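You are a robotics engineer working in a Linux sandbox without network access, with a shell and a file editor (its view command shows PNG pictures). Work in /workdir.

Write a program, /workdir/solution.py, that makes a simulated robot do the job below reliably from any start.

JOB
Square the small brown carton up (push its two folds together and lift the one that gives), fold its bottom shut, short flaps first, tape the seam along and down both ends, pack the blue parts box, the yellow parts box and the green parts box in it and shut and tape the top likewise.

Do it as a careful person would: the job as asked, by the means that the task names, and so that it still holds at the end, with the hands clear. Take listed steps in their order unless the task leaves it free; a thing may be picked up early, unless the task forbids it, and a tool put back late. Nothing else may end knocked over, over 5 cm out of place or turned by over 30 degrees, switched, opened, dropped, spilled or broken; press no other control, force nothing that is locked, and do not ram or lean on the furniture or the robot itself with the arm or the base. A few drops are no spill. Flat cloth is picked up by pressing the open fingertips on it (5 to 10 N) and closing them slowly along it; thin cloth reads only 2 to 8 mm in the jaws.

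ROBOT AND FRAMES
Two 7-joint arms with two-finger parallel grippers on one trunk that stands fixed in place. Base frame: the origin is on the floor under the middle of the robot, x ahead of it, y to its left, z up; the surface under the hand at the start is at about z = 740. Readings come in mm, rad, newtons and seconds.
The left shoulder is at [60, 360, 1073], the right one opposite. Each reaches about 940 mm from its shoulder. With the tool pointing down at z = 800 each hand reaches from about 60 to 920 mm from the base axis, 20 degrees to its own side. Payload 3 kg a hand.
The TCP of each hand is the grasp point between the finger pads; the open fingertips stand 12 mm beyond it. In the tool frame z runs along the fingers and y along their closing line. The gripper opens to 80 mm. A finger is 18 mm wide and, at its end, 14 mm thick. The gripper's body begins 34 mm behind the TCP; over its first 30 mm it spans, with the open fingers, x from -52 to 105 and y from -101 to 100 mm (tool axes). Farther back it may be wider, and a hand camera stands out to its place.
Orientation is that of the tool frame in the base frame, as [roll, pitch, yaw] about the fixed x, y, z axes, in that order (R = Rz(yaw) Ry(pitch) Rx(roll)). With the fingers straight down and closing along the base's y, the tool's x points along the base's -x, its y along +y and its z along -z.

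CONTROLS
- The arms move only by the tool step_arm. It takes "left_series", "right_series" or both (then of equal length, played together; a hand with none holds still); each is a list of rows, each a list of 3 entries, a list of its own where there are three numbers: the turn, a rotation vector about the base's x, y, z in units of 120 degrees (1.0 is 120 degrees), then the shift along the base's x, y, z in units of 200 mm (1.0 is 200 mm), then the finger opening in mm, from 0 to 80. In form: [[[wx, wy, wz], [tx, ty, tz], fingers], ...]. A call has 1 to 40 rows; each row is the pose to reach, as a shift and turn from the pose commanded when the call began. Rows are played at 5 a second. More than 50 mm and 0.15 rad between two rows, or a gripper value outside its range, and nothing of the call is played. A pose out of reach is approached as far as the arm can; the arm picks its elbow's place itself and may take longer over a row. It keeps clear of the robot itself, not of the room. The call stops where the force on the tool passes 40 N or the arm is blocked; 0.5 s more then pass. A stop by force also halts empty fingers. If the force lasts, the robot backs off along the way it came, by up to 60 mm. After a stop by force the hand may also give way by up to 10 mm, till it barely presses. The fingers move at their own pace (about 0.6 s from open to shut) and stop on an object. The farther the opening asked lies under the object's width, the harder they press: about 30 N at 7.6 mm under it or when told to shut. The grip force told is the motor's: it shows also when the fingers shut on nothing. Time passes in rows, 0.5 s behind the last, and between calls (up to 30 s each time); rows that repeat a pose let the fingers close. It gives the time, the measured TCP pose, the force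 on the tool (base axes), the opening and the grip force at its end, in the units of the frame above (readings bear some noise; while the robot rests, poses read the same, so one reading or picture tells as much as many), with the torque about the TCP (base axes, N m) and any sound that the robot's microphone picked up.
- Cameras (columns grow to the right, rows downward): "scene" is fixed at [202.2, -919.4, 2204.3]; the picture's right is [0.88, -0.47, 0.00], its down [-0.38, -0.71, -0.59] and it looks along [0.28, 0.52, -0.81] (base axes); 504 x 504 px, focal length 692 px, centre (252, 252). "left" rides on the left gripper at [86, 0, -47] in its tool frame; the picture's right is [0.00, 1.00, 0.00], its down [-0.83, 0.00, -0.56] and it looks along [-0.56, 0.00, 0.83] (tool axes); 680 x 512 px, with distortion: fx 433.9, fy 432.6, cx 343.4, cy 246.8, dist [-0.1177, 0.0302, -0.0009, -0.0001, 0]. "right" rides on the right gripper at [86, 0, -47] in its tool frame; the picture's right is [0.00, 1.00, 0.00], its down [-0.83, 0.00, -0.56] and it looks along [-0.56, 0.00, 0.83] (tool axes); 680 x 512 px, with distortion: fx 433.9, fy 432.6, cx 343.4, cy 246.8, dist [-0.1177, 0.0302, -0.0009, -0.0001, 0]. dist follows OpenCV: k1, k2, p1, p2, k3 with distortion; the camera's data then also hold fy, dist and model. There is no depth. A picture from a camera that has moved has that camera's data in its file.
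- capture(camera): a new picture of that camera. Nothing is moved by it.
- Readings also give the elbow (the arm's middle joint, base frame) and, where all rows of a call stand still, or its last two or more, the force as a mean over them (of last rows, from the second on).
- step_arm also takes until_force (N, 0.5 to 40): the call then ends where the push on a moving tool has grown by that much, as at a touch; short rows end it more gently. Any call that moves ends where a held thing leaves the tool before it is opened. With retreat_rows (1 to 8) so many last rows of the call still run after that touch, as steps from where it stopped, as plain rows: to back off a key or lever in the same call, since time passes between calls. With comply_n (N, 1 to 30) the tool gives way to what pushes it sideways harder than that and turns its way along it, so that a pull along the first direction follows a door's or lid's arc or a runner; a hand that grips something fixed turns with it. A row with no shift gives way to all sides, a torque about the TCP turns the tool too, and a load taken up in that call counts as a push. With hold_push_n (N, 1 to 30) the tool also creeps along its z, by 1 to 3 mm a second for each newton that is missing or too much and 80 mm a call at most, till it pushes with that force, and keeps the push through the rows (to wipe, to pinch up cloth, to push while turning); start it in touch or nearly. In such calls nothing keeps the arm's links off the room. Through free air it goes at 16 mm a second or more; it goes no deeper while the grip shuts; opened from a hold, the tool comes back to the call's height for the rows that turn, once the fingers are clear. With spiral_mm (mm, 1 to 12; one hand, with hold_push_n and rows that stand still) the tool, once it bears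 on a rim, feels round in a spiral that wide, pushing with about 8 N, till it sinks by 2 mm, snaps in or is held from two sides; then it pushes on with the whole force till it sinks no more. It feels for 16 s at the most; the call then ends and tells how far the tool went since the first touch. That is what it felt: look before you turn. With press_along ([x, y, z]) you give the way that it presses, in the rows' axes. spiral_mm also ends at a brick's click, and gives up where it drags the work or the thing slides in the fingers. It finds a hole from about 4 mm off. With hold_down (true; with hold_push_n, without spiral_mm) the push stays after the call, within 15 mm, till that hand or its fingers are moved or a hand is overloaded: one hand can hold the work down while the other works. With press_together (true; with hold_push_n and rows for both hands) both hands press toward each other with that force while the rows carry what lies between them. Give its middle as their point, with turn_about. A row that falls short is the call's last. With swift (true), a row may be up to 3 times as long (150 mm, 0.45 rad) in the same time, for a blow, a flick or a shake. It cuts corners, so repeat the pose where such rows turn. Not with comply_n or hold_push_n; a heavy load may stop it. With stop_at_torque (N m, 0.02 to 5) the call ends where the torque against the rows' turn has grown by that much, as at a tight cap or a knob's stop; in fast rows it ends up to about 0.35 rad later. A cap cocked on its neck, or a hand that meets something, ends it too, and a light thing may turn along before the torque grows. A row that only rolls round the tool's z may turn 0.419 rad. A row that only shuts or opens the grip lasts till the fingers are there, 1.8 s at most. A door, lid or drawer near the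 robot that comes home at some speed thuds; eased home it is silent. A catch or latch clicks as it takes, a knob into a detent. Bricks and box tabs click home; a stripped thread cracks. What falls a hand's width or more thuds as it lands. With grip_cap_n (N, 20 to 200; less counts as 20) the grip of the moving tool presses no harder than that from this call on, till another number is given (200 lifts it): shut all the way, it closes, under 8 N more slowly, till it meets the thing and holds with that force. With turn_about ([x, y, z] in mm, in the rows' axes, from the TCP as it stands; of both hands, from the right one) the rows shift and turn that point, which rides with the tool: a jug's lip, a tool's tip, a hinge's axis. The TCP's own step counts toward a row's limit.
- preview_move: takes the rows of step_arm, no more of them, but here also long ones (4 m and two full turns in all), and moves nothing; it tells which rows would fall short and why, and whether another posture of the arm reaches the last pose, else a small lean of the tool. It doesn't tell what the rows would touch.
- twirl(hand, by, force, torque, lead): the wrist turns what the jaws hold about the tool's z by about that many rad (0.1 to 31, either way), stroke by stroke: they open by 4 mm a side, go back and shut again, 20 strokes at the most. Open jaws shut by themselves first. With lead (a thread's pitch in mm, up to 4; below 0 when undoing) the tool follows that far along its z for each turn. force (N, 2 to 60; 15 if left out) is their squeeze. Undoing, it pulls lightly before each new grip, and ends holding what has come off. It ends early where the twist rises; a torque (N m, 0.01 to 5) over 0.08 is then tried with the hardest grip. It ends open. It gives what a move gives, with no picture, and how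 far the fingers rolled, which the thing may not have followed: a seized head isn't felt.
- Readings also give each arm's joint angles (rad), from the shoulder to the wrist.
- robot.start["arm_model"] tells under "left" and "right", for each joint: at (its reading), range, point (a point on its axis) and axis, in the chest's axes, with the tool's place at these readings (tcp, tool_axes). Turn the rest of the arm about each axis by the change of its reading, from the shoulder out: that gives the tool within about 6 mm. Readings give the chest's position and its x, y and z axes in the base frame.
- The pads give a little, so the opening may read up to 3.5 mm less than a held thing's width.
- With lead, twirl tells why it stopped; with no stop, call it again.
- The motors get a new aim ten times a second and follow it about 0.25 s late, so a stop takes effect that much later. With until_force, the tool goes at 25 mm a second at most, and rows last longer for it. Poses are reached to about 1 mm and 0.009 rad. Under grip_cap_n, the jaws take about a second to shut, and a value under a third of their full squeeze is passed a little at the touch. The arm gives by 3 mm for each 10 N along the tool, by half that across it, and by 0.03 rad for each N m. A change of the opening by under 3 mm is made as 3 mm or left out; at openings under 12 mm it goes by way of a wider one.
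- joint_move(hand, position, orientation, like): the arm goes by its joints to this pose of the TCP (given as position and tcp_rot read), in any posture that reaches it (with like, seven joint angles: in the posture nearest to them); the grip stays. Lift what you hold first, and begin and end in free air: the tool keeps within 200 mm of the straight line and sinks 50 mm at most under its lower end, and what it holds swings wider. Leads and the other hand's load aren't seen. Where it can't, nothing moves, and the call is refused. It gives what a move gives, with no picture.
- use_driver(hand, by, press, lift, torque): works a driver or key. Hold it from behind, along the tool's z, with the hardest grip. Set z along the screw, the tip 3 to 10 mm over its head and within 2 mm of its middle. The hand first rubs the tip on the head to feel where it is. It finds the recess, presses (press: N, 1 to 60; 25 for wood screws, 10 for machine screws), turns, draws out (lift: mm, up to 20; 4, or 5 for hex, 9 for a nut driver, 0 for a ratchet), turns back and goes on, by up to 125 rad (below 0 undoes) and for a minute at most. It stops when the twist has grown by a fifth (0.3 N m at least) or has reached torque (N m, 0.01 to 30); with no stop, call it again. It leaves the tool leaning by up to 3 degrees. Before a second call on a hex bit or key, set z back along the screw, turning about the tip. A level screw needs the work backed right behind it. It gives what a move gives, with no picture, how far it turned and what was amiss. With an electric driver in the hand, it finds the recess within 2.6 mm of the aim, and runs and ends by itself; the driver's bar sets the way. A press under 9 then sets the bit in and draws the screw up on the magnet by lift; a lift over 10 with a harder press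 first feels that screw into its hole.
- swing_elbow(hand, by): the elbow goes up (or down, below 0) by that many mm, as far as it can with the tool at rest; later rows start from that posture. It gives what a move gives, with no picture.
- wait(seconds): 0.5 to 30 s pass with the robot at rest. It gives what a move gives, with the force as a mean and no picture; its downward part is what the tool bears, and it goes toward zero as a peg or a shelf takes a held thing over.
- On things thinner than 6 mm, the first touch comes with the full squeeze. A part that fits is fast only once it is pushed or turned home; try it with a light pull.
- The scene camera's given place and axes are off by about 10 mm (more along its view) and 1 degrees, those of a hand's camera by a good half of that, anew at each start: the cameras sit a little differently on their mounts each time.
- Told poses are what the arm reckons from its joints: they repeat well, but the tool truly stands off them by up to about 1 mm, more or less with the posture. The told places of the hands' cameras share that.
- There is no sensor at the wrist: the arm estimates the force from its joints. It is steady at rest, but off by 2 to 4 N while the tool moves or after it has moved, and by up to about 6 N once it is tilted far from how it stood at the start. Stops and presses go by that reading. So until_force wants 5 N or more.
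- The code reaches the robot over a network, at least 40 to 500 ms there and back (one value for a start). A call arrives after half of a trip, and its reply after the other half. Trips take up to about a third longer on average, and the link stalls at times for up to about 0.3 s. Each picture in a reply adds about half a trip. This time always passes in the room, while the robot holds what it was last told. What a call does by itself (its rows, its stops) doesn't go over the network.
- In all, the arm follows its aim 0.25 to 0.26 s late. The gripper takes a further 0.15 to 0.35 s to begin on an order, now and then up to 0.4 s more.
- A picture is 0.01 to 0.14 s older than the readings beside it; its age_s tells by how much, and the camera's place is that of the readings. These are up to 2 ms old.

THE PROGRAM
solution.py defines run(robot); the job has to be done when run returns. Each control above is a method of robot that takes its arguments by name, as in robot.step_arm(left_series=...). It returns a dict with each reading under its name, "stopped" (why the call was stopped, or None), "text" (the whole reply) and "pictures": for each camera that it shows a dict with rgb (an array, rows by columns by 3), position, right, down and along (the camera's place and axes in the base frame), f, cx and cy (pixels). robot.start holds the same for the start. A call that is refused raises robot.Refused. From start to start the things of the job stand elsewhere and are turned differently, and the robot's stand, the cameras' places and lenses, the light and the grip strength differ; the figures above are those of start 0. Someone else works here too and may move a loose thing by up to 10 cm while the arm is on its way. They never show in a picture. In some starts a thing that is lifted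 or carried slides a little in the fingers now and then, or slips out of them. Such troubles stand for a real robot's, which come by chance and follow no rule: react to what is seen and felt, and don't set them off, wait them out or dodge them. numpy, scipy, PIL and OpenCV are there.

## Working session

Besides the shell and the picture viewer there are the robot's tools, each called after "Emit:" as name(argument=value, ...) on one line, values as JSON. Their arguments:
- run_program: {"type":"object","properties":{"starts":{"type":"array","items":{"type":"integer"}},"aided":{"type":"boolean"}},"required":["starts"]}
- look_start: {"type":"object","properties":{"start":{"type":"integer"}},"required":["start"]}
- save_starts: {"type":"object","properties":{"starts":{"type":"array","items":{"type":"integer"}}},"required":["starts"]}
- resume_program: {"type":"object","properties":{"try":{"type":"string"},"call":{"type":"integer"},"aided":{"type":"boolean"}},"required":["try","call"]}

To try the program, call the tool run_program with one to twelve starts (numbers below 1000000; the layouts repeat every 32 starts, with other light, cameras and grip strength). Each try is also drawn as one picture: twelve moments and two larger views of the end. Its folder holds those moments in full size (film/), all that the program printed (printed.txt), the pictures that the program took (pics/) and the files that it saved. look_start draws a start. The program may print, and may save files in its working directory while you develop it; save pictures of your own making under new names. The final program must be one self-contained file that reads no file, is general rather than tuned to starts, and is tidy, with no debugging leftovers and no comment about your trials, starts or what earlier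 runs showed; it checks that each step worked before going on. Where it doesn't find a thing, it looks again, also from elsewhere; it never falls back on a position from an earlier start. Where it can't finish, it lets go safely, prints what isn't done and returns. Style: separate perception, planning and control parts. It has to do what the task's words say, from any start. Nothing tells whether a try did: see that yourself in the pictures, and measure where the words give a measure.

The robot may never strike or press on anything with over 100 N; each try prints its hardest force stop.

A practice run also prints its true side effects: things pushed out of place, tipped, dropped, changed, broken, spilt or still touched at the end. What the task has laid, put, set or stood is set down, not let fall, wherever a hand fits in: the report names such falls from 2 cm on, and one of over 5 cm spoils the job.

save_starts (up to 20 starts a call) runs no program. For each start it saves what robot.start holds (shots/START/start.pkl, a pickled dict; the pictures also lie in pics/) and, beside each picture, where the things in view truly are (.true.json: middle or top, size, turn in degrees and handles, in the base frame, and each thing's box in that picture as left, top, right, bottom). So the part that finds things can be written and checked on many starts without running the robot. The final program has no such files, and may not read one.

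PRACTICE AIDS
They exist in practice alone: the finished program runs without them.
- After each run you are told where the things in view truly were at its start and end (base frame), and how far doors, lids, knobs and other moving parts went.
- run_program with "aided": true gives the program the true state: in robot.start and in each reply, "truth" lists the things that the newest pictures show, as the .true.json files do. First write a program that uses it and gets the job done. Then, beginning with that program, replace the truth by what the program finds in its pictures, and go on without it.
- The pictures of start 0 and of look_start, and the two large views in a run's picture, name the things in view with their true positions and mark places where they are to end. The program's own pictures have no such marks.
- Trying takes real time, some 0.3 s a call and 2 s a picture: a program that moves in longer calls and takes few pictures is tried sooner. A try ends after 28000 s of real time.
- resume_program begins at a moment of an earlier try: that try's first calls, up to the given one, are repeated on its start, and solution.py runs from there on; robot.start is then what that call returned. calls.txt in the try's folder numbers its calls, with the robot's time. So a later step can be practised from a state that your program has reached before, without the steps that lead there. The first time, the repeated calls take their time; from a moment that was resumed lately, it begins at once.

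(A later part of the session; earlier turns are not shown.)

Emit:
resume_program(try="runs/062_start72", call=335, aided=true)

```text
start 72: the program ran to its end; ended at 623 s after 24 calls; force stops 0; side effects: pc carton back bottom is still touched; pc carton front bottom is still touched; pc gun is still touched; picture: runs/065_start72/film.png
truly, at the start (base frame, mm): small brown carton middle [737.0, -170.0, 742.0], turned -101.0 degrees; blue parts box middle [616.0, 123.0, 760.0], turned 87.0 degrees; small brown carton inside top [694.0, -161.0, 828.0], turned -101.0 degrees; yellow parts box middle [730.0, 40.0, 760.0], turned -93.0 degrees; green parts box middle [828.0, 120.0, 760.0], turned -109.0 degrees; red button middle [640.0, 280.0, 746.0], turned -90.0 degrees; blue upper shell middle [760.0, 260.0, 750.0], turned 5.0 degrees; small brown carton back bottom flap middle [612.0, -318.0, 752.0], turned to 0.0 degrees (shut 90.0, open 0.0); small brown carton front bottom flap middle [645.0, -152.0, 742.0], turned to 0.0 degrees (shut 90.0, open 0.0); small brown carton right bottom flap middle [609.0, -353.0, 745.0], turned to -0.0 degrees (shut 90.0, open 0.0); cream shaft socket middle [633.0, 359.0, 750.0], turned -80.0 degrees; small brown carton left bottom flap middle [656.0, -118.0, 749.0], turned to 0.0 degrees (shut 90.0, open 0.0); white catch middle [699.0, 365.0, 745.0], turned -105.0 degrees; small brown carton back wall middle [704.0, -337.0, 752.0], turned to 178.0 degrees (shut 90.0, open 0.0); small brown carton right wall middle [697.0, -371.0, 745.0], turned to 2.0 degrees (shut 90.0, open 0.0); small brown carton left wall middle [744.0, -136.0, 749.0], turned to 2.0 degrees (shut 90.0, open 0.0)
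truly, at the end (base frame, mm): small brown carton middle [620.0, -304.0, 876.0], turned -24.0 degrees; blue parts box middle [616.0, 123.0, 760.0], turned 87.0 degrees; small brown carton inside top [655.0, -225.0, 921.0], turned -24.0 degrees; yellow parts box middle [715.0, 43.0, 760.0], turned -30.0 degrees; green parts box middle [828.0, 120.0, 760.0], turned -109.0 degrees; small brown carton left bottom flap middle [586.0, -196.0, 923.0], turned to 90.0 degrees (shut 90.0, open 0.0); red tape gun middle [839.0, -309.0, 1004.0], turned -6.0 degrees; small brown carton front bottom flap middle [637.0, -265.0, 927.0], turned to 90.3 degrees (shut 90.0, open 0.0); small brown carton back bottom flap middle [679.0, -188.0, 927.0], turned to 90.3 degrees (shut 90.0, open 0.0); small brown carton back wall middle [697.0, -149.0, 876.0], turned to 92.3 degrees (shut 90.0, open 0.0); small brown carton right bottom flap middle [731.0, -258.0, 923.0], turned to 90.0 degrees (shut 90.0, open 0.0); small brown carton left top flap middle [548.0, -176.0, 786.0], turned to 0.0 degrees (shut 90.0, open 0.0); small brown carton right wall middle [769.0, -277.0, 876.0], turned to 87.7 degrees (shut 90.0, open 0.0); small brown carton front top flap middle [620.0, -304.0, 783.0], turned to 1.1 degrees (shut 90.0, open 0.0); small brown carton right top flap middle [769.0, -277.0, 787.0], turned to -0.0 degrees (shut 90.0, open 0.0); leaflet middle [1024.0, -285.0, 873.0], turned -90.0 degrees
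truly, parts that move: small brown carton back bottom flap turns from 90 (shut) to 0 (open) degrees: 0 at the start, 0 to 90.3 on the way, 90.3 at the end; small brown carton front bottom flap turns from 90 (shut) to 0 (open) degrees: 0 at the start, 0 to 90.3 on the way, 90.3 at the end; small brown carton right bottom flap turns from 90 (shut) to 0 (open) degrees: -0 at the start, -0 to 90 on the way, 90 at the end; small brown carton left bottom flap turns from 90 (shut) to 0 (open) degrees: 0 at the start, 0 to 90 on the way, 90 at the end; small brown carton back wall turns from 90 (shut) to 0 (open) degrees: 178 at the start, 92.3 to 178 on the way, 92.3 at the end; small brown carton right wall turns from 90 (shut) to 0 (open) degrees: 2 at the start, 2 to 87.7 on the way, 87.7 at the end; small brown carton left wall turns from 90 (shut) to 0 (open) degrees: 2 at the start, 2 to 87.7 on the way, 87.7 at the end; small brown carton front top flap turns from 90 (shut) to 0 (open) degrees: 1 at the start, 1 to 1.2 on the way, 1.1 at the end
[359] ! stopped
```

```bash
cd /workdir; ls; ls src dev; wc -l src/*; ls runs | tail -20
```

```text
__pycache__
dev
pics
runs
shots
solution.py
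src
start0
dev:
ALL
base.py
calib0.py
col.py
crop.py
dry.py
e1.py
e2.py
e3.py
e4.py
e5.py
e6.py
e7.py
ed.py
fake.py
flaps.py
guns.pkl
harness.py
harness2.py
kin.py
lay.py
mk.sh
mk2.sh
mont.py
plantest.py
see.py
show.py
slides.py
src_ctx5
src_ctx6
src_ctx7
test_carton.py
test_cast.py
test_things.py
trk.py
truth.py
truth_eyes.py
x1.py
x2.py
x3.py

src:
1_base.py
2_ctrl.py
3_see.py
4_plan.py
5_job.py
  193 src/1_base.py
  109 src/2_ctrl.py
  549 src/3_see.py
  392 src/4_plan.py
  599 src/5_job.py
 1842 total
061_start35
061_start41
061_start51
061_start57
062_start35
062_start66
062_start69
062_start72
062_start77
062_start80
063_start100
063_start35
063_start75
063_start77
063_start85
063_start90
063_start94
063_start95
064_start72
065_start72
```

```bash
cd /workdir; cat src/1_base.py src/2_ctrl.py
```

```text
"""Square up a flat carton, close and tape its bottom, pack three boxes, close and tape its top.

Lengths are in mm, angles in degrees and forces in N, in the robot's base frame unless noted.
The parts of this file: geometry, known shapes, control, perception, planning, the job.
"""
import itertools

import cv2
import numpy as np
from scipy.optimize import least_squares
from scipy.spatial.transform import Rotation

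# ======================================================================================
# Geometry
# ======================================================================================

X, Y, Z = np.eye(3)
HANDS = ('left', 'right')


def vec(*values):
    return np.array(values, float)


def unit(v):
    return v / np.linalg.norm(v, axis=-1, keepdims=True)


def sin(degrees):
    return np.sin(np.radians(degrees))


def cos(degrees):
    return np.cos(np.radians(degrees))


def wrap(degrees, period=360):
    return (degrees + period / 2) % period - period / 2


def heading(v):
    return np.degrees(np.arctan2(v[..., 1], v[..., 0]))


def turn(rotvec):
    """The rotation matrix of a rotation vector given in degrees."""
    return Rotation.from_rotvec(rotvec, degrees=True).as_matrix()


def rotvec_of(matrix):
    return Rotation.from_matrix(matrix).as_rotvec(degrees=True)


TOOL_DOWN = np.diag([-1.0, 1.0, -1.0])


class Pose:
    """A pose of the TCP. From straight down the tool is spun about the vertical, then swung.

    The spin is not wrapped, so that it also says which way round the wrist has to go.
    """

    def __init__(self, p, swing=(0, 0), spin=0):
        self.p, self.swing, self.spin = np.array(p, float), np.array(swing, float), float(spin)
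        self.R = turn([*self.swing, 0]) @ turn(self.spin * Z) @ TOOL_DOWN

    @classmethod
    def leaning(cls, p, toward, lean, spin):
        """The fingers point `lean` degrees off straight down, toward the heading `toward`."""
        return cls(p, lean * vec(sin(toward), -cos(toward)), spin)

    @classmethod
    def from_matrix(cls, p, R, spin_near):
        z = R[:, 2]
        bare = cls.leaning(p, heading(z), np.degrees(np.arccos(np.clip(-z[2], -1, 1))), 0)
        spin = heading((TOOL_DOWN @ bare.R.T @ R @ TOOL_DOWN)[:, 0])
        return cls(p, bare.swing, spin_near + wrap(spin - spin_near))

    def __add__(self, shift):
        return Pose(self.p + shift, self.swing, self.spin)

    def blend(self, other, share):
        return Pose(self.p + share * (other.p - self.p), self.swing + share * (other.swing - self.swing),
                    self.spin + share * (other.spin - self.spin))

    def points(self, local):
        return self.p + np.asarray(local, float) @ self.R.T


class Frame:
    """An upright frame: a place and a turn about the vertical."""

    def __init__(self, p, yaw):
        self.p, self.yaw = np.array(p, float), float(yaw)
        self.R = turn(self.yaw * Z)

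    def points(self, local):
        return self.p + np.asarray(local, float) @ self.R.T

    def local(self, points):
        return (np.asarray(points, float) - self.p) @ self.R

    def moved(self, shift=(0, 0, 0), yaw=0):
        return Frame(self.points(shift), self.yaw + yaw)

    def pose(self, point, toward=0, lean=0, spin=0, by=(0, 0, 0)):
        """The pose that brings the tool's point `by` to this frame's `point`."""
        pose = Pose.leaning(self.points(point), toward + self.yaw, lean, spin + self.yaw)
        return pose + -pose.R @ np.asarray(by, float)


class Carton(Frame):
    """The carton as it was seen: its frame, how far it is squared, and the angles of the flaps that are worked on."""

    def __init__(self, p, yaw, opening, flaps=(0, 0, 0, 0)):
        super().__init__(p, yaw)
        self.opening, self.flaps = opening, np.array(flaps, float)

    def with_flaps(self, angles):
        """The carton with other angles of some flaps, given by their index."""
        return Carton(self.p, self.yaw, self.opening, [angles.get(index, now) for index, now in enumerate(self.flaps)])


class Box(Frame):
    """A parts box as it lies: its frame is in the middle of its underside."""

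    def __init__(self, p, yaw, size):
        super().__init__(p, yaw)
        self.size = size

    def outline(self):
        return self.points(rectangle(self.size[0] / 2, self.size[1] / 2))


def rectangle(x, y):
    """The corners of a level rectangle; x and y are each a half size or a pair of bounds."""
    (x0, x1), (y0, y1) = [v if np.ndim(v) else (-v, v) for v in (x, y)]
    return np.array([(x0, y0, 0), (x1, y0, 0), (x1, y1, 0), (x0, y1, 0)], float)


def hull(*outlines):
    points = np.vstack(outlines)
    return points[cv2.convexHull(points[:, :2].astype(np.float32), returnPoints=False)[:, 0]]


def over_rectangle(x, y):
    """Points spread over a level rectangle with these half sizes."""
    return np.array([(a, b, 0) for a in np.linspace(-x, x, 7) for b in np.linspace(-y, y, 4)])


# ======================================================================================
# Known shapes
# ======================================================================================

TABLE, BRINK = 740.0, 552.0

# The carton. Squared, its frame has x across the seam, y along it and z up, with the origin
# between the hinges of the two upper short flaps.
HALF_LENGTH, HALF_WIDTH, WALL_HEIGHT = 122.0, 86.5, 94.0
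FLAP, LONG_HINGE, CARD = 85.0, 4.0, 3.3
RIM_BOTTOM_UP = TABLE + FLAP + LONG_HINGE + WALL_HEIGHT
RIM_UPRIGHT = TABLE + LONG_HINGE + CARD / 2 + WALL_HEIGHT
# Its flaps are numbered: the long ones by the side of x that they are on, the short ones by the end of y.
LONG_FLAP, SHORT_FLAP = {-1: 0, 1: 2}, {1: 1, -1: 3}
FLAP_NOTCH, FLAP_REACH = 3.3, 85.5
# Flat or lying, its frame is on the table under the lower wall, with x along the tube.
LEFT_FOLD, RIGHT_FOLD, SHORT_WALL = 120.0, -291.5, 170.0

BOX = vec(110, 52, 40)
COLOURS = ('blue', 'yellow', 'green')

# The tape gun as it lies on its side. Its frame is at the place to grip it, with x along the handle.
GUN_HEIGHT, GUN_HUB, GUN_HANDLE = TABLE + 29, vec(75, 26.5, 0), 22.0

# Points of the hand and of the held tape gun, in the tool frame.
TIP = vec(0, 0, 12)
TIP_CAMERA_SIDE, TIP_FAR_SIDE = vec(9, 0, 12), vec(-9, 0, 12)
ROLLER = vec(-178, -33, 0)

# The map of what lies on the table.
MAP_ORIGIN, MAP_CELL, MAP_SHAPE = vec(480, -420), 2.0, (280, 450)


def map_cells(points):
    return np.round((points[..., :2] - MAP_ORIGIN) / MAP_CELL).astype(int)


def map_distances(outlines, taken=None):
    """For each cell of the map, how far it is from these outlines and from the cells that are taken."""
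    free = np.ones(MAP_SHAPE, np.uint8) if taken is None else (~taken).astype(np.uint8)
    for outline in outlines:
        cv2.fillConvexPoly(free, map_cells(outline)[:, ::-1].astype(np.int32), 0)
    return MAP_CELL * np.minimum(cv2.distanceTransform(free, cv2.DIST_L2, 3), 100)


# ======================================================================================
# Control
# ======================================================================================

class Trouble(Exception):
    """A step did not go as it should."""


class Arms:
    """Moves the two hands along poses and keeps the newest readings."""

    def __init__(self, robot):
        self.robot = robot
        self.reading = robot.start
        self.aim = {hand: self.measured(hand, 0) for hand in HANDS}
        self.opening = {hand: 80.0 for hand in HANDS}

    def measured(self, hand, spin_near=None):
        R = Rotation.from_euler('xyz', self.reading[hand + '_tcp_rot']).as_matrix()
        spin_near = self.aim[hand].spin if spin_near is None else spin_near
        return Pose.from_matrix(self.reading[hand + '_position'], R, spin_near)

    def force(self, hand):
        return np.array(self.reading[hand + '_contact_force'], float)

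    def gap(self, hand):
        return self.reading[hand + '_finger_gap']

    def joints(self, hand):
        return np.array(self.reading[hand + '_joint angles'], float)

    def lag(self, hand):
        """How far what the hand presses on keeps it from its aim."""
        return self.measured(hand).p - self.aim[hand].p

    def move(self, step=45.0, swing=7.5, rest=0, touching=False, **ways):
        """Take each named hand through its way: a list of poses and of finger openings.

        An opening holds from the pose before it on. `step` and `swing` limit a row, `rest`
        adds rows at the end. Unless `touching`, the hands are taken to end in free air.
        """
        options = {key: ways.pop(key) for key in list(ways) if key not in HANDS}
        rows = {hand: self._rows(hand, way, step, swing) for hand, way in ways.items()}
        count = max(map(len, rows.values())) + rest
        rows = {hand: own + own[-1:] * (count - len(own)) for hand, own in rows.items()}
        for first in range(0, count, 40):
            if self._play({hand: own[first:first + 40] for hand, own in rows.items()}, options):
                return True
        if not touching:
            self.aim.update({hand: self.measured(hand) for hand in rows})
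        return False

    def grip(self, hand, opening):
        self.move(**{hand: [opening]}, rest=4, touching=True)
        return self.gap(hand)

    def take_posture(self, hand, joints):
        """Let the arm take the posture nearest to these joint angles, with the hand where it is."""
        if np.abs(self.joints(hand) - joints).max() > 0.15:
            try:
                self.reading = self.robot.joint_move(hand=hand, position=list(self.reading[hand + '_position']),
                                                     orientation=list(self.reading[hand + '_tcp_rot']), like=list(joints))
            except self.robot.Refused:
                return
            self.aim[hand] = self.measured(hand)

    def _rows(self, hand, way, step, swing):
        pose, opening, rows = self.aim[hand], self.opening[hand], []
        for item in way if isinstance(way, list) else [way]:
            if isinstance(item, Pose):
                count = int(np.ceil(max(np.linalg.norm(item.p - pose.p) / step, self._sweep(pose, item) / swing, 1e-6)))
                rows += [(pose.blend(item, (k + 1) / count), opening) for k in range(count)]
                pose = item
            else:
                opening = float(item)
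        if not rows or rows[-1][1] != opening:
            rows.append((pose, opening))
        return rows

    @staticmethod
    def _sweep(start, end):
        """The fastest rate of turning on the way from one pose to another, per whole way."""
        turns = [start.blend(end, share).R for share in np.linspace(0, 1, 7)]
        return 6 * max(np.linalg.norm(rotvec_of(b @ a.T)) for a, b in zip(turns, turns[1:]))

    def _play(self, rows, options):
        """Play one call. True if it ended at a touch that was asked for."""
        series = {hand + '_series': [[(rotvec_of(pose.R @ self.aim[hand].R.T) / 120).tolist(),
                                      ((pose.p - self.aim[hand].p) / 200).tolist(), opening]
                                     for pose, opening in own] for hand, own in rows.items()}
        try:
            self.reading = self.robot.step_arm(**series, **options)
        except self.robot.Refused as refusal:
            raise Trouble(f'a move was refused ({refusal})') from refusal
        short = [key for key in self.reading if 'out of reach' in key]
        halted = self.reading['stopped'] or (short and f'{short[0]}: {self.reading[short[0]]}')
        for hand, own in rows.items():
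            pose, self.opening[hand] = own[-1]
            if halted:
                here = self.measured(hand)
                nearest = min([self.aim[hand]] + [row[0] for row in own], key=lambda row: np.linalg.norm(
                    row.p - here.p) + 3 * np.linalg.norm(rotvec_of(row.R @ here.R.T)))
                pose = self.measured(hand, nearest.spin)
            self.aim[hand] = pose
        if halted and (short or 'until_force' not in options):
            raise Trouble(f'a move was halted ({str(halted)[:160]})')
        return bool(halted)
```

```bash
cd /workdir; sed -n 1,300p src/3_see.py
```

```text
# ======================================================================================
# Perception
# ======================================================================================

INFO = []
# Things are modelled as sets of blocks. A block is four rows: a corner and its three edges.
UNIT_CORNERS = np.array(list(itertools.product((0.0, 1.0), repeat=3)))
UNIT_EDGES = np.array([(a, b) for a, b in itertools.combinations(UNIT_CORNERS, 2) if np.abs(a - b).sum() == 1])


def block(x, y, z):
    """A block along the axes; x, y and z are each a half size or a pair of bounds."""
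    low, high = np.array([v if np.ndim(v) else (-v, v) for v in (x, y, z)], float).T
    return np.vstack([low, np.diag(high - low)])


def placed(blocks, p, R):
    blocks = np.asarray(blocks) @ R.T
    blocks[:, 0] += p
    return blocks


def spots_in(blocks, unit_spots):
    """The points of each block that lie at these shares of its edges."""
    return blocks[:, :1] + unit_spots @ blocks[:, 1:]


def hidden(points, eye, blocks):
    """Which points are behind or in a block, as seen from the eye."""
    inverse = np.linalg.inv(blocks[:, 1:])
    skin = 0.25 / np.linalg.norm(blocks[:, None, 1:], axis=-1)
    start, way = (eye - blocks[:, :1]) @ inverse, (points - eye) @ inverse + 1e-12
    bounds = np.stack([(skin - start) / way, (1 - skin - start) / way])
    enter, leave = bounds.min(0).max(-1), bounds.max(0).min(-1)
    return ((enter < leave) & (enter < 1) & (leave > 0)).any(0)


def tube_blocks(opening, near, far):
    """The walls, near flaps, far flaps and hollow of a tube that lies along x, centred on the origin.

    The order is lower, left, upper, right; a flap's angle is 0 in line with its wall and 90 shut.
    """
    rise, run = SHORT_WALL * vec(0, -cos(opening), sin(opening)), 2 * LEFT_FOLD * Y
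    sides = np.array([run, rise, -run, -rise])
    corners = np.cumsum(sides, 0) - sides - (run + rise) / 2
    along = unit(sides)
    out = along[:, [0, 2, 1]] * (0, 1, -1)
    half = (WALL_HEIGHT / 2 + vec(LONG_HINGE, 0, LONG_HINGE, 0))[:, None] * X
    panels = [np.stack([corners - half, sides, 2 * half, CARD * out], 1)]
    for end, angles in ((-1, near), (1, far)):
        c, s = cos(np.array(angles, float))[:, None], sin(np.array(angles, float))[:, None]
        reach, face = end * c * X - s * out, c * out + end * s * X
        hinge = corners + end * half + CARD / 2 * (out - face)
        panels.append(np.stack([hinge + FLAP_NOTCH * along, sides - 2 * FLAP_NOTCH * along, FLAP_REACH * reach, CARD * face], 1))
    return np.concatenate(panels + [[(corners[0] - half[1], run, 2 * half[1], rise)]])


def lying_blocks(x, y, yaw, opening=2.0, *near):
    frame = Frame((x, y, TABLE), yaw)
    middle = frame.points((0, -SHORT_WALL / 2 * cos(opening), CARD + SHORT_WALL / 2 * sin(opening)))
    return placed(tube_blocks(opening, near or (0, 0, 0, 0), (0, 0, 0, 0)), middle, frame.R)


STOOD_UP = turn(90 * Y)


def standing_blocks(rim, x, y, yaw, opening, *upper):
    lower = [0 if rim > RIM_UPRIGHT else 90] * 4
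    return placed(tube_blocks(opening, upper, lower), vec(x, y, rim - WALL_HEIGHT / 2), turn(yaw * Z) @ STOOD_UP)


def box_blocks(size, x, y, yaw):
    return placed([block(size[0] / 2, size[1] / 2, (0, size[2]))], vec(x, y, TABLE), turn(yaw * Z))


def held_box_blocks(pose, size):
    return placed([block(size[0] / 2 + 15, size[1] / 2 + 3, (-12, size[2] + 5))], pose.p, pose.R)


def hand_blocks(pose, gap, own):
    """The parts of a hand that may hide something from a camera."""
    parts = [block(x, sorted(side * (gap / 2 + np.array(y))), z) for side in (1, -1)
             for x, y, z in ((11, (-1, 17), (-15, 13)), (13, (-1, 34), (-45, -4)))]
    if not own:
        parts += [block((-55, 32), 105, (-125, -32)), block((30, 112), 25, (-80, -20)), block(55, 55, (-270, -125))]
    return placed(parts, pose.p, pose.R)


class Camera:
    """What has been learnt about a hand's camera: how it truly sits on its mount, and its colour cast."""

    def __init__(self):
        self.mount, self.cast = np.zeros(6), vec(0.08, 0.2)


class View:
    """A picture freed of its lens distortion, with the camera's pose."""

    SIZE = (768, 576)

    def __init__(self, picture, camera, in_the_way):
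        self.source = picture, camera, in_the_way
        self.camera, self.f, self.centre = camera, picture['f'], (vec(*self.SIZE) - 1) / 2
        u, _, v = np.linalg.svd(np.column_stack([picture[axis] for axis in ('right', 'down', 'along')]))
        self.told_R, self.told_p = u @ v, np.array(picture['position'], float)
        matrix = lambda fx, fy, cx, cy: np.array([(fx, 0, cx), (0, fy, cy), (0, 0, 1)], float)
        maps = cv2.initUndistortRectifyMap(matrix(self.f, picture.get('fy', self.f), picture['cx'], picture['cy']),
                                           np.array(picture.get('dist', np.zeros(5)), float), None,
                                           matrix(self.f, self.f, *self.centre), self.SIZE, cv2.CV_32FC1)
        self.rgb = cv2.remap(picture['rgb'], *maps, cv2.INTER_LINEAR, borderMode=cv2.BORDER_REPLICATE)
        self.settle()
        within = cv2.remap(np.ones(picture['rgb'].shape[:2], np.uint8), *maps, cv2.INTER_NEAREST)
        self.clear = cv2.erode(within & ~self.silhouette(in_the_way), np.ones((7, 7), np.uint8), borderValue=0)
        logs = np.log(cv2.GaussianBlur(self.rgb.astype(np.float32), None, 0.7) + 6)
        self.brightest, self.known = np.exp(logs.max(2)) - 6, {}
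        self.shades = np.dstack([logs[..., 1], logs[..., 0] - logs[..., 1], logs[..., 1] - logs[..., 2]])

    def settle(self):
        """Take on the camera's true seat."""
        self.R, self.p = self.told_R @ turn(self.camera.mount[:3]), self.told_p + self.told_R @ self.camera.mount[3:]

    def depth(self, points):
        return (points - self.p) @ self.R[:, 2]

    def project(self, points):
        seen = (points - self.p) @ self.R
        return self.centre + self.f * seen[..., :2] / np.maximum(seen[..., 2:], 1)

    def rays(self, pixels):
        """The directions of these pixels in the camera's own axes."""
        return unit(np.column_stack([(pixels - self.centre) / self.f, np.ones(len(pixels))]))

    def onto(self, pixels, height):
        """Where these pixels meet the level at this height."""
        rays = self.rays(pixels) @ self.R.T
        return self.p + rays * (height - self.p[2]) / np.minimum(rays[:, 2:], -1e-3)

    def read(self, image, pixels):
        """The image's values at a table of pixels; 0 outside it."""
        return cv2.remap(image, np.clip(pixels, -9, 9999).astype(np.float32), None, cv2.INTER_LINEAR)

    def shows(self, points):
        return (self.read(self.clear, self.project(points)[:, None])[:, 0] > 0) & (self.depth(points) > 25)

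    def silhouette(self, blocks, shrink=1):
        mask = np.zeros((self.SIZE[1] // shrink, self.SIZE[0] // shrink), np.uint8)
        points = spots_in(blocks, UNIT_CORNERS)
        if self.depth(points).min() < 10:
            points = spots_in(blocks, np.linspace(UNIT_EDGES[:, 0], UNIT_EDGES[:, 1], 25).reshape(-1, 3))
        pixels = (16 * ((self.project(points) + 0.5) / shrink - 0.5)).astype(np.int32)
        for own, ahead in zip(pixels, self.depth(points) >= 10):
            if ahead.any():
                cv2.fillConvexPoly(mask, cv2.convexHull(own[ahead]), 1, shift=4)
        return mask

    def tint(self):
        """The colour of each pixel, whatever its brightness, with the table's colour as zero."""
        return self.shades[..., 1:] - self.camera.cast.astype(np.float32)

    def likeness(self, stuff):
        """For each pixel, 1 where it has the colour of this stuff, falling to 0 where it has not."""
        if stuff not in self.known:
            (a, b), least, most, spread = TINTS[stuff]
            share, aside = cv2.split(cv2.transform(self.tint(), np.array([(a, b), (b, -a)]) / (a * a + b * b)))
            margin = np.minimum(np.minimum(share - least, most - share), spread * np.maximum(share, 1) - np.abs(aside))
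            self.known[stuff] = np.clip(0.5 + 5 * margin, 0, 1)
        return self.known[stuff]

    def evidence(self, stuff, hiders, shrink):
        """A small picture that is positive where the stuff is seen, and negative where neither it nor what may hide it is."""
        own, covers = self.likeness(stuff), np.max([self.likeness(other) for other in hiders], 0)
        votes = own - (1 - own) * (1 - covers) * (0.3 if stuff in COLOURS else 1)
        votes *= self.clear * np.clip((self.brightest - 12) / 15, 0, 1)
        return cv2.resize(votes, None, fx=1 / shrink, fy=1 / shrink, interpolation=cv2.INTER_AREA)


# Each stuff's usual tint, the least and the most of it that counts, and how far the hue may stray.
TINTS = {'card': ((0.155, 0.16), 0.55, 2.6, 0.4), 'blue': ((-0.58, -0.72), 0.5, 2, 0.3), 'yellow': ((0.17, 1.3), 0.5, 2, 0.13),
         'green': ((-0.79, 0.33), 0.5, 2, 0.35), 'red': ((0.98, -0.04), 0.55, 2, 0.25), 'tape': ((0.36, 0.6), 0.65, 2, 0.2)}


def calibrate(views, cameras):
    """Learn each camera's seat from how the views agree with each other, and its cast from the table. True if they can be learnt."""
    sift, matcher = cv2.SIFT_create(900, contrastThreshold=0.02), cv2.BFMatcher()
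    features = [sift.detectAndCompute(cv2.cvtColor(view.rgb, cv2.COLOR_RGB2GRAY), view.clear) for view in views]
    pairs, rays = [], []
    ray = lambda index, feature: views[index].rays(np.array([features[index][0][feature].pt]))[0]
    for i, j in itertools.combinations(range(len(views)), 2):
        if min(len(features[i][0]), len(features[j][0])) > 2 and np.linalg.norm(views[i].p - views[j].p) > 30:
            for best, second in matcher.knnMatch(features[i][1], features[j][1], k=2):
                if best.distance < 0.7 * second.distance:
                    pairs.append((i, j))
                    rays.append((ray(i, best.queryIdx), ray(j, best.trainIdx)))
    if len(pairs) < 60:
        return False
    pairs, rays = np.array(pairs), np.array(rays)
    usual = np.tile([0.5] * 3 + [5.0] * 3, len(cameras))

    def misses(mounts):
        for camera, mount in zip(cameras, mounts.reshape(-1, 6)):
            camera.mount = mount
        for view in views:
            view.settle()
        ways = np.einsum('nkij,nkj->nki', np.array([view.R for view in views])[pairs], rays)
        base = np.diff(np.array([view.p for view in views])[pairs], axis=1)
        normals = np.cross(base, ways)
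        return views[0].f * np.sum(normals[:, 0] * ways[:, 1], 1) / np.linalg.norm(normals, axis=(1, 2))

    mounts = np.zeros(len(usual))
    near = np.abs(misses(mounts)) < 20
    for scale in (3, 1, 0.4):
        mounts = least_squares(lambda m: np.append(misses(m)[near], 0.3 * m / usual), mounts, loss='cauchy',
                               f_scale=scale, x_scale=usual).x
    misses(mounts)
    for camera in cameras:
        camera.cast = table_tint([view for view in views if view.camera is camera])
    return True


def table_tint(views):
    """The colour of the table in one camera's views: a common one there, with that of card common as well."""
    spots = np.array([(x, y, TABLE) for x in range(560, 860, 8) for y in range(-700, 500, 8)], float)
    tints = np.vstack([view.read(view.shades, view.project(spots)[:, None])[view.shows(spots), 0, 1:] for view in views])
    near = lambda tint, reach: np.linalg.norm(tints - tint, axis=1) < reach
    tint = max(tints[::25], key=lambda own: near(own, 0.035).sum() * np.sqrt(near(own + TINTS['card'][0], 0.07).sum() + 50))
    return np.median(tints[near(tint, 0.04)], 0)


class Fitter:
    """Fits a model, a function from a few numbers to blocks, to what some views show.

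    Colours are compared in cells that are about `grain` wide at the model's `place`.
    `stuffs` are its own and those that may hide it. Only its first `solid` blocks have edges.
    """

    SHARES = (np.arange(8) + 0.5) / 8
    EDGE_SPOTS = (UNIT_EDGES[:, :1] + SHARES[:, None] * (UNIT_EDGES[:, 1:] - UNIT_EDGES[:, :1])).reshape(-1, 3)
    EDGE_WAYS = np.repeat(UNIT_EDGES[:, 1] - UNIT_EDGES[:, 0], len(SHARES), 0) / len(SHARES)

    def __init__(self, model, views, stuffs, place, grain, solid=None):
        self.whole, self.views, self.grain = model, views, grain
        self.model = lambda *values: model(*values)[:solid]
        wanted = [grain * view.f / np.linalg.norm(place - view.p) for view in views]
        self.shrinks = [min((2, 3, 4, 6, 8), key=lambda shrink: abs(shrink - own)) for own in wanted]
        self.votes = [view.evidence(stuffs[0], stuffs[1:], shrink) for view, shrink in zip(views, self.shrinks)]
        self.dice = np.random.default_rng(1)

    def cover(self, values):
        """How much more of the stuff than of anything else the model's silhouettes cover."""
        blocks = self.whole(*values)
        return sum(cv2.sumElems(votes * view.silhouette(blocks, shrink))[0]
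                   for view, votes, shrink in zip(self.views, self.votes, self.shrinks))

    def search(self, guess, spread, rounds=10, count=60):
        """The values near a guess that cover best, by drawing ever closer round the best so far."""
        middle, spread, kept = np.array(guess, float), np.array(spread, float), [(self.cover(guess), np.array(guess, float))]
        for _ in range(rounds):
            drawn = middle + spread * self.dice.normal(size=(count, len(middle)))
            kept = sorted(kept + [(self.cover(values), values) for values in drawn], key=lambda entry: -entry[0])[:count // 6]
            best = np.array([values for _, values in kept])
            middle, spread = (best[0] + best.mean(0)) / 2, 0.75 * best.std(0) + 0.25 * spread
        return kept[0][1]

    def edges(self, view, blocks, reach):
        """The spots on the model's edges that a view shows, their normals, and how sharply the picture changes along these."""
        points, ways = spots_in(blocks, self.EDGE_SPOTS).reshape(-1, 3), (self.EDGE_WAYS @ blocks[:, 1:]).reshape(-1, 3)
        index = np.flatnonzero((np.linalg.norm(ways, axis=1) > 1.5) & view.shows(points))
        index = index[~hidden(points[index], view.p, blocks)]
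        if not len(index):
            return index, np.zeros((0, 2)), np.zeros((0, 2)), np.zeros((0, 2 * reach + 1))
        pixels = view.project(points[index])
        run = view.project(points[index] + 0.01 * ways[index]) - pixels
        length = np.linalg.norm(run, axis=1, keepdims=True) + 1e-9
        normals, run = run[:, ::-1] * (1, -1) / length, run / length * np.minimum(100 * length, 40)
        grid = (pixels[:, None, None] + np.arange(-reach - 1, reach + 2)[:, None, None] * normals[:, None, None]
                + np.linspace(-0.45, 0.45, 9)[:, None] * run[:, None, None]).reshape(len(index), -1, 2)
        shape = len(index), 2 * reach + 3, 9, -1
        profiles = view.read(view.shades, grid).reshape(shape).mean(2)
        clear = view.read(view.clear, grid).reshape(shape).min((2, 3))
        sharpness = np.linalg.norm((profiles[:, 2:] - profiles[:, :-2]) * (0.5, 1.2, 1.0), axis=2) * clear[:, 2:] * clear[:, :-2]
        return index, pixels, normals, sharpness

    @staticmethod
    def trust(sharpness):
        return sharpness ** 2 / (sharpness ** 2 + 0.03 ** 2)

    def support(self, values, reach=1):
        """For each spot on the model's visible edges, how clearly the picture has an edge there."""
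        blocks = self.model(*values)
        return np.concatenate([self.trust(self.edges(view, blocks, reach)[3].max(1)) for view in self.views] + [[0.0]])

    def merit(self, values, reach=1):
        return np.sum(self.support(values, reach) - 0.4)

    def scan(self, values, which, choices):
        """The values with one of them set to the choice that the edges bear out best."""
        tries = [values] + [np.where(np.arange(len(values)) == which, choice, values) for choice in choices]
        return max(tries, key=lambda own: self.merit(own, 3))
```

```bash
cd /workdir; sed -n 300,560p src/3_see.py
```

```text
        return max(tries, key=lambda own: self.merit(own, 3))

    def polish(self, values, spread, tries):
        """Refine from several starts close by, since the two edges of a thin panel are easily taken for each other."""
        starts = [values + 0.4 * np.array(spread) * self.dice.normal(size=len(values)) * (k > 0) for k in range(tries)]
        return max((self.refine(start, spread, (6, 3, 3)) for start in starts), key=self.merit)

    def refine(self, values, spread, reaches):
        """Draw the model's edges onto the edges in the pictures."""
        start, spread = np.array(values, float), np.array(spread, float)
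        values = start
        for reach in reaches:
            blocks, matches = self.model(*values), []
            for view in self.views:
                index, pixels, normals, sharpness = self.edges(view, blocks, reach)
                before, peak, after = sharpness[:, :-2], sharpness[:, 1:-1], sharpness[:, 2:]
                steps = np.arange(1 - reach, reach)
                liking = ((peak > before) & (peak >= after)) * self.trust(peak) * np.exp(-(steps / reach) ** 2)
                best = np.arange(len(index)), liking.argmax(1)
                offset = steps[best[1]] + (after - before)[best] / np.maximum(2 * (2 * peak - before - after)[best], 1e-6)
                depth = view.depth(spots_in(blocks, self.EDGE_SPOTS).reshape(-1, 3)[index])
                weight = self.trust(peak[best]) * (liking[best] > 0) / np.hypot(0.25 * reach, 0.4 * view.f / depth)
                matches.append((view, index, normals, np.sum(pixels * normals, 1) + np.clip(offset, -reach, reach), weight))

            def misses(own):
                points = spots_in(self.model(*own), self.EDGE_SPOTS).reshape(-1, 3)
                return np.concatenate([weight * (np.sum(view.project(points[index]) * normals, 1) - goal)
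                                       for view, index, normals, goal, weight in matches] + [(own - start) / spread])

            values = least_squares(misses, values, loss='cauchy', x_scale=spread, max_nfev=8).x
        return values

    def agreement(self, values):
        """How well the stuff ends at the model's outline, from 0 to 1, and how long a piece of outline shows."""
        blocks, sums = self.whole(*values), np.zeros((2, 2))
        for view, votes, shrink in zip(self.views, self.votes, self.shrinks):
            inside = view.silhouette(blocks, shrink)
            grown = lambda mask, by: cv2.dilate(mask, np.ones((2 * by + 1, 2 * by + 1), np.uint8))
            bands = (grown(1 - inside, 2) - grown(1 - inside, 1), 1), (grown(inside, 2) - grown(inside, 1), -1)
            sums += [(np.sum(band * (sign * votes > 0.1)), np.sum(band * (np.abs(votes) > 0.1))) for band, sign in bands]
        return (sums[:, 0] / (sums[:, 1] + 1)).min(), sums[:, 1].min() * self.grain


def gun_blocks(x, y, yaw):
    """The red parts of the tape gun as it lies: its handle and the hub of its roll."""
    return placed(GUN_PARTS, vec(x, y, GUN_HEIGHT), turn(yaw * Z))


GUN_PARTS = np.concatenate([[block((-114, 13), 9.5, 13.5)]]
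                           + [placed([block(34.5, 9.3, (22, 24))], GUN_HUB, turn(30 * k * Z)) for k in range(6)])


def carton_values(carton):
    return vec(*carton.p[:2], carton.yaw, carton.opening, *carton.flaps)


def carton_model(height):
    return lying_blocks if height == TABLE else lambda *values: standing_blocks(height, *values)


def carton_fitter(views, carton):
    return Fitter(carton_model(carton.p[2]), views, ('card', 'tape', 'red', *COLOURS), carton.p, 3.5, solid=-1)


def looseness(carton):
    """How far off the opening and the flaps' angles may be: a flap that has been bent rests anywhere, unless it is held shut."""
    if carton.opening < 10:
        return np.full(5, 0.01)
    return np.append(3, np.select([carton.flaps < 15, carton.flaps == 90], [2, 0.01], 10))


def fit_carton(views, guess, loose=None):
    """How well the carton fits near a guess, and the carton as it fits best, or None."""
    fitter, start = carton_fitter(views, guess), carton_values(guess)
    loose, found = looseness(guess) if loose is None else np.maximum(loose, 0.01), [(0, None)]
    spread = vec(6, 6, 2, *np.minimum(loose, 4))
    for place, yaw, count in ((8, 3, 48), (35, 8, 90), (70, 14, 150), (70, 25, 240)):
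        values = fitter.refine(fitter.search(start, [place, place, yaw, *loose], 14, count), spread, (10, 6))
        for flap in 4 + np.flatnonzero(loose[1:] > 5):
            choices = np.arange(-12, 95, 3.0)
            values = fitter.scan(values, flap, choices[np.abs(choices - start[flap]) < 2.5 * loose[flap - 3]])
        values = fitter.polish(values, spread, 5)
        share, length = fitter.agreement(values)
        score = share + fitter.support(values, 2).mean()
        INFO.append((place, round(float(share), 2), int(length), round(float(score - share), 2)))
        if length > 250 and share > 0.75 and score > 1.4:
            found.append((score, Carton((*values[:2], guess.p[2]), values[2], values[3], values[4:])))
            if score > (1.5 if guess.opening < 10 else 1.68):
                break
    return max(found, key=lambda entry: entry[0])


def find_carton(views, last, bottom_taped):
    """The carton in any state that it may have got into since it was last seen, or None."""
    flat = last.with_flaps(dict.fromkeys(range(4), 0)) if last and last.p[2] == TABLE else Carton((700, -200, TABLE), 0, 2)
    flat.opening = 2
    if last is None:
        guesses = [(flat, None)]
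    elif bottom_taped:
        guesses = [(Carton((*last.p[:2], RIM_BOTTOM_UP), last.yaw, 88, [90] * 4), None), (Carton((*last.p[:2], RIM_UPRIGHT), last.yaw, 88), None),
                   (Carton((*last.p[:2], RIM_UPRIGHT), last.yaw, 88, [45] * 4), [3] + [25] * 4)]
    else:
        guesses = [(flat, None), (Carton(flat.p, flat.yaw, 60, (0, 20, 0, 0)), (25, 2, 20, 2, 2))]
        if last.p[2] > TABLE:
            guesses = [(Carton(last.p, last.yaw, 86, [45] * 4), [4] + [25] * 4)] + guesses
    found = [(0, None)]
    for guess, loose in [(last, None)] * (last is not None) + guesses:
        found.append(fit_carton(best_views(views, guess.points((0, -80 * (guess.p[2] == TABLE), 0)), 4), guess, loose))
        if found[-1][0] > 1.72:
            break
    return max(found, key=lambda entry: entry[0])[1]


def carton_stays(views, carton):
    """Whether these views, which may be too close to fit it by, have the carton where it was."""
    share, length = carton_fitter(views, carton).agreement(carton_values(carton))
    INFO.append((round(float(share), 2), int(length)))
    return share > 0.5 or length < 60


def tape_shows(views, carton, spots):
    """At how large a share of these spots of the seam the colour differs from that of the card on both sides."""
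    across = np.array([-46, -12, 12, 46])[:, None, None] * X
    points, seen, taped = carton.points(spots + across), False, False
    for view in views:
        shown = view.shows(points.reshape(-1, 3)).reshape(4, -1).all(0)
        yellow = view.read(cv2.GaussianBlur(view.shades[..., 2], None, 1.5), view.project(points))
        seen, taped = seen | shown, taped | shown & (yellow[1:3].min(0) - yellow[::3].max(0) > 0.04)
        INFO.append((100 * (yellow[1:3].min(0) - yellow[::3].max(0))[shown]).round().astype(int).tolist())
    return taped.sum() / max(seen.sum(), len(spots) / 2)


def patches(views, stuff, height, least):
    """Where on the table the views show patches of a stuff, taken to lie at this height and to cover `least` mm²."""
    spots = []
    for view in views:
        mask = cv2.morphologyEx((view.likeness(stuff) > 0.5) * view.clear, cv2.MORPH_CLOSE, np.ones((15, 15), np.uint8))
        _, _, stats, middles = cv2.connectedComponentsWithStats(mask)
        places = view.onto(middles[1:], height)
        areas = stats[1:, cv2.CC_STAT_AREA] * (view.depth(places) / view.f) ** 2
        spots += [(area, place) for area, place in zip(areas, places) if area > least and 470 < place[0] < 1010 and abs(place[1]) < 900]
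    kept = []
    for _, place in sorted(spots, key=lambda spot: -spot[0]):
        if all(np.linalg.norm(place - other) > 35 for other in kept):
            kept.append(place)
    return kept[:8]


def lies_in(views, colour, carton):
    """Whether views from above show the parts box of this colour on the carton's floor."""
    return any((np.abs(carton.local(place)[:2]) < (HALF_WIDTH, HALF_LENGTH)).all() for place in patches(views, colour, TABLE + 45, 1000))


def best_views(views, place, count):
    """The views that have a place nearest to their middle."""
    near = [view for view in views if view.shows(place + 30 * np.array([X, -X, Y, -Y])).any()]
    return sorted(near, key=lambda view: np.linalg.norm(view.project(place) - view.centre + (0, 50)))[:count]


BOX_LIES = (BOX, BOX[[0, 2, 1]], BOX[[1, 2, 0]])


def fit_box(views, colour, guess=None):
    """The parts box of this colour, on its base, side or end, or None. It is sought first where it is guessed."""
    starts = [(guess.p, guess.yaw, guess.size)] if guess else []
    starts += [(place, None, size) for size in BOX_LIES for place in patches(views, colour, TABLE + 0.75 * size[2], 700)]
    stuffs, found = [colour, *(set(COLOURS) - {colour}), 'card'], [(0, None)]
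    for place, yaw, size in starts:
        top = vec(*place[:2], TABLE + size[2])
        fitter = Fitter(lambda *values: box_blocks(size, *values), best_views(views, top, 4), stuffs, top, 1.5)
        if not fitter.views:
            continue
        rough = [fitter.search((*place[:2], yaw), (5, 5, 4), 6, 30)] if yaw is not None else [
            fitter.search((*place[:2], turned), (14, 14, 20), 7, 30) for turned in (0, 60, 120)]
        values = fitter.polish(max(rough, key=fitter.cover), (4, 4, 3), 2)
        share, length = fitter.agreement(values)
        score = share + fitter.support(values, 2).mean()
        INFO.append((round(float(share), 2), int(length), round(float(score - share), 2)))
        if length > 90 and share > 0.62 and score > 1.58:
            found.append((score, Box((*values[:2], TABLE), values[2], size)))
            if score > 1.72:
                break
    return max(found, key=lambda entry: entry[0])[1]


def fit_gun(views, guess=None):
    """The frame of the tape gun that lies on its side, at the place to grip it; or None."""
    starts = [(*guess.p[:2], guess.yaw)] if guess else []
    starts += [(*(place - off * vec(cos(yaw), sin(yaw), 0))[:2], yaw) for place in patches(views, 'red', TABLE + 48, 1500)
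               for yaw in (0, 60, -60, 180) for off in (-50, 75)]
    found = [(0, None)]
    for start in starts:
        place = vec(*start[:2], GUN_HEIGHT)
        near = best_views(views, place, 4)
        if near:
            values = Fitter(gun_blocks, near, ('red', 'card'), place, 3.5).search(start, (20, 20, 12), 9, 48)
            fitter = Fitter(gun_blocks, near, ('red', 'card'), place, 1.5)
            values = fitter.search(values, (2, 2, 1), 8, 36)
            share, length = fitter.agreement(values)
            INFO.append((round(float(share), 2), int(length)))
            if length > 180 and share > 0.8:
                found.append((share, Frame((*values[:2], GUN_HEIGHT), wrap(values[2]))))
                if share > 0.88 and (length > 350 or start is starts[0] and guess):
                    break
    return max(found, key=lambda entry: entry[0])[1]


def map_clutter(views, known):
    """Which cells of the map are not bare table, leaving out the things whose blocks are known and their shadows."""
    cells = np.dstack([*(MAP_ORIGIN[:, None, None] + MAP_CELL * np.indices(MAP_SHAPE)), np.full(MAP_SHAPE, TABLE)])
    seen, bare, behind = np.zeros((3, *MAP_SHAPE), np.float32)
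    for view in views:
        tint, light = cv2.GaussianBlur(view.tint(), None, 1.5), view.shades[..., 0]
        plain = (np.abs(tint) < (0.06, 0.085)).all(2) & (np.abs(light - cv2.GaussianBlur(light, None, 4)) < 0.06)
        covered = cv2.dilate(view.silhouette(known), np.ones((11, 11), np.uint8))
        read = lambda mask: view.read(mask.astype(np.float32), view.project(cells)) > 0.5
        shown = read(view.clear) & (view.depth(cells) > 50) & (view.depth(cells) < 650)
        seen += shown & ~read(covered)
        bare += shown & ~read(covered) & read(plain)
        behind += shown & read(covered)
    taken = (np.where(seen > 0, bare < 0.34 * seen, behind == 0) & (cells[..., 0] > BRINK + 10)).astype(np.uint8)
    for change in (cv2.MORPH_CLOSE, cv2.MORPH_OPEN):
        taken = cv2.morphologyEx(taken, change, np.ones((3, 3), np.uint8))
    labels = cv2.connectedComponents(taken)[1]
    apart = map_distances([hull(corners) for corners in spots_in(known, UNIT_CORNERS)]) > 30
    return (taken > 0) & np.isin(labels, labels[apart])


class Eyes:
    """Takes pictures with the hands' cameras."""

    def __init__(self, robot, arms):
        self.robot, self.arms = robot, arms
        self.cameras, self.calibrated = {hand: Camera() for hand in HANDS}, False

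    def look(self, *hands, load=()):
        """A view from each of these hands. `load` are the blocks of what is carried."""
        views = []
        for hand in hands:
            blocks = [hand_blocks(self.arms.measured(other), self.arms.gap(other), other == hand) for other in HANDS]
            picture = self.robot.capture(camera=hand)['pictures'][hand]
            views.append(View(picture, self.cameras[hand], np.concatenate([*blocks, *load])))
        return views

    def checked(self, views):
        """The same views once the cameras are calibrated, which the first ones of the table serve for."""
        if not self.calibrated:
            self.calibrated = calibrate(views, list(self.cameras.values()))
            views = [View(*view.source) for view in views]
        return views
```

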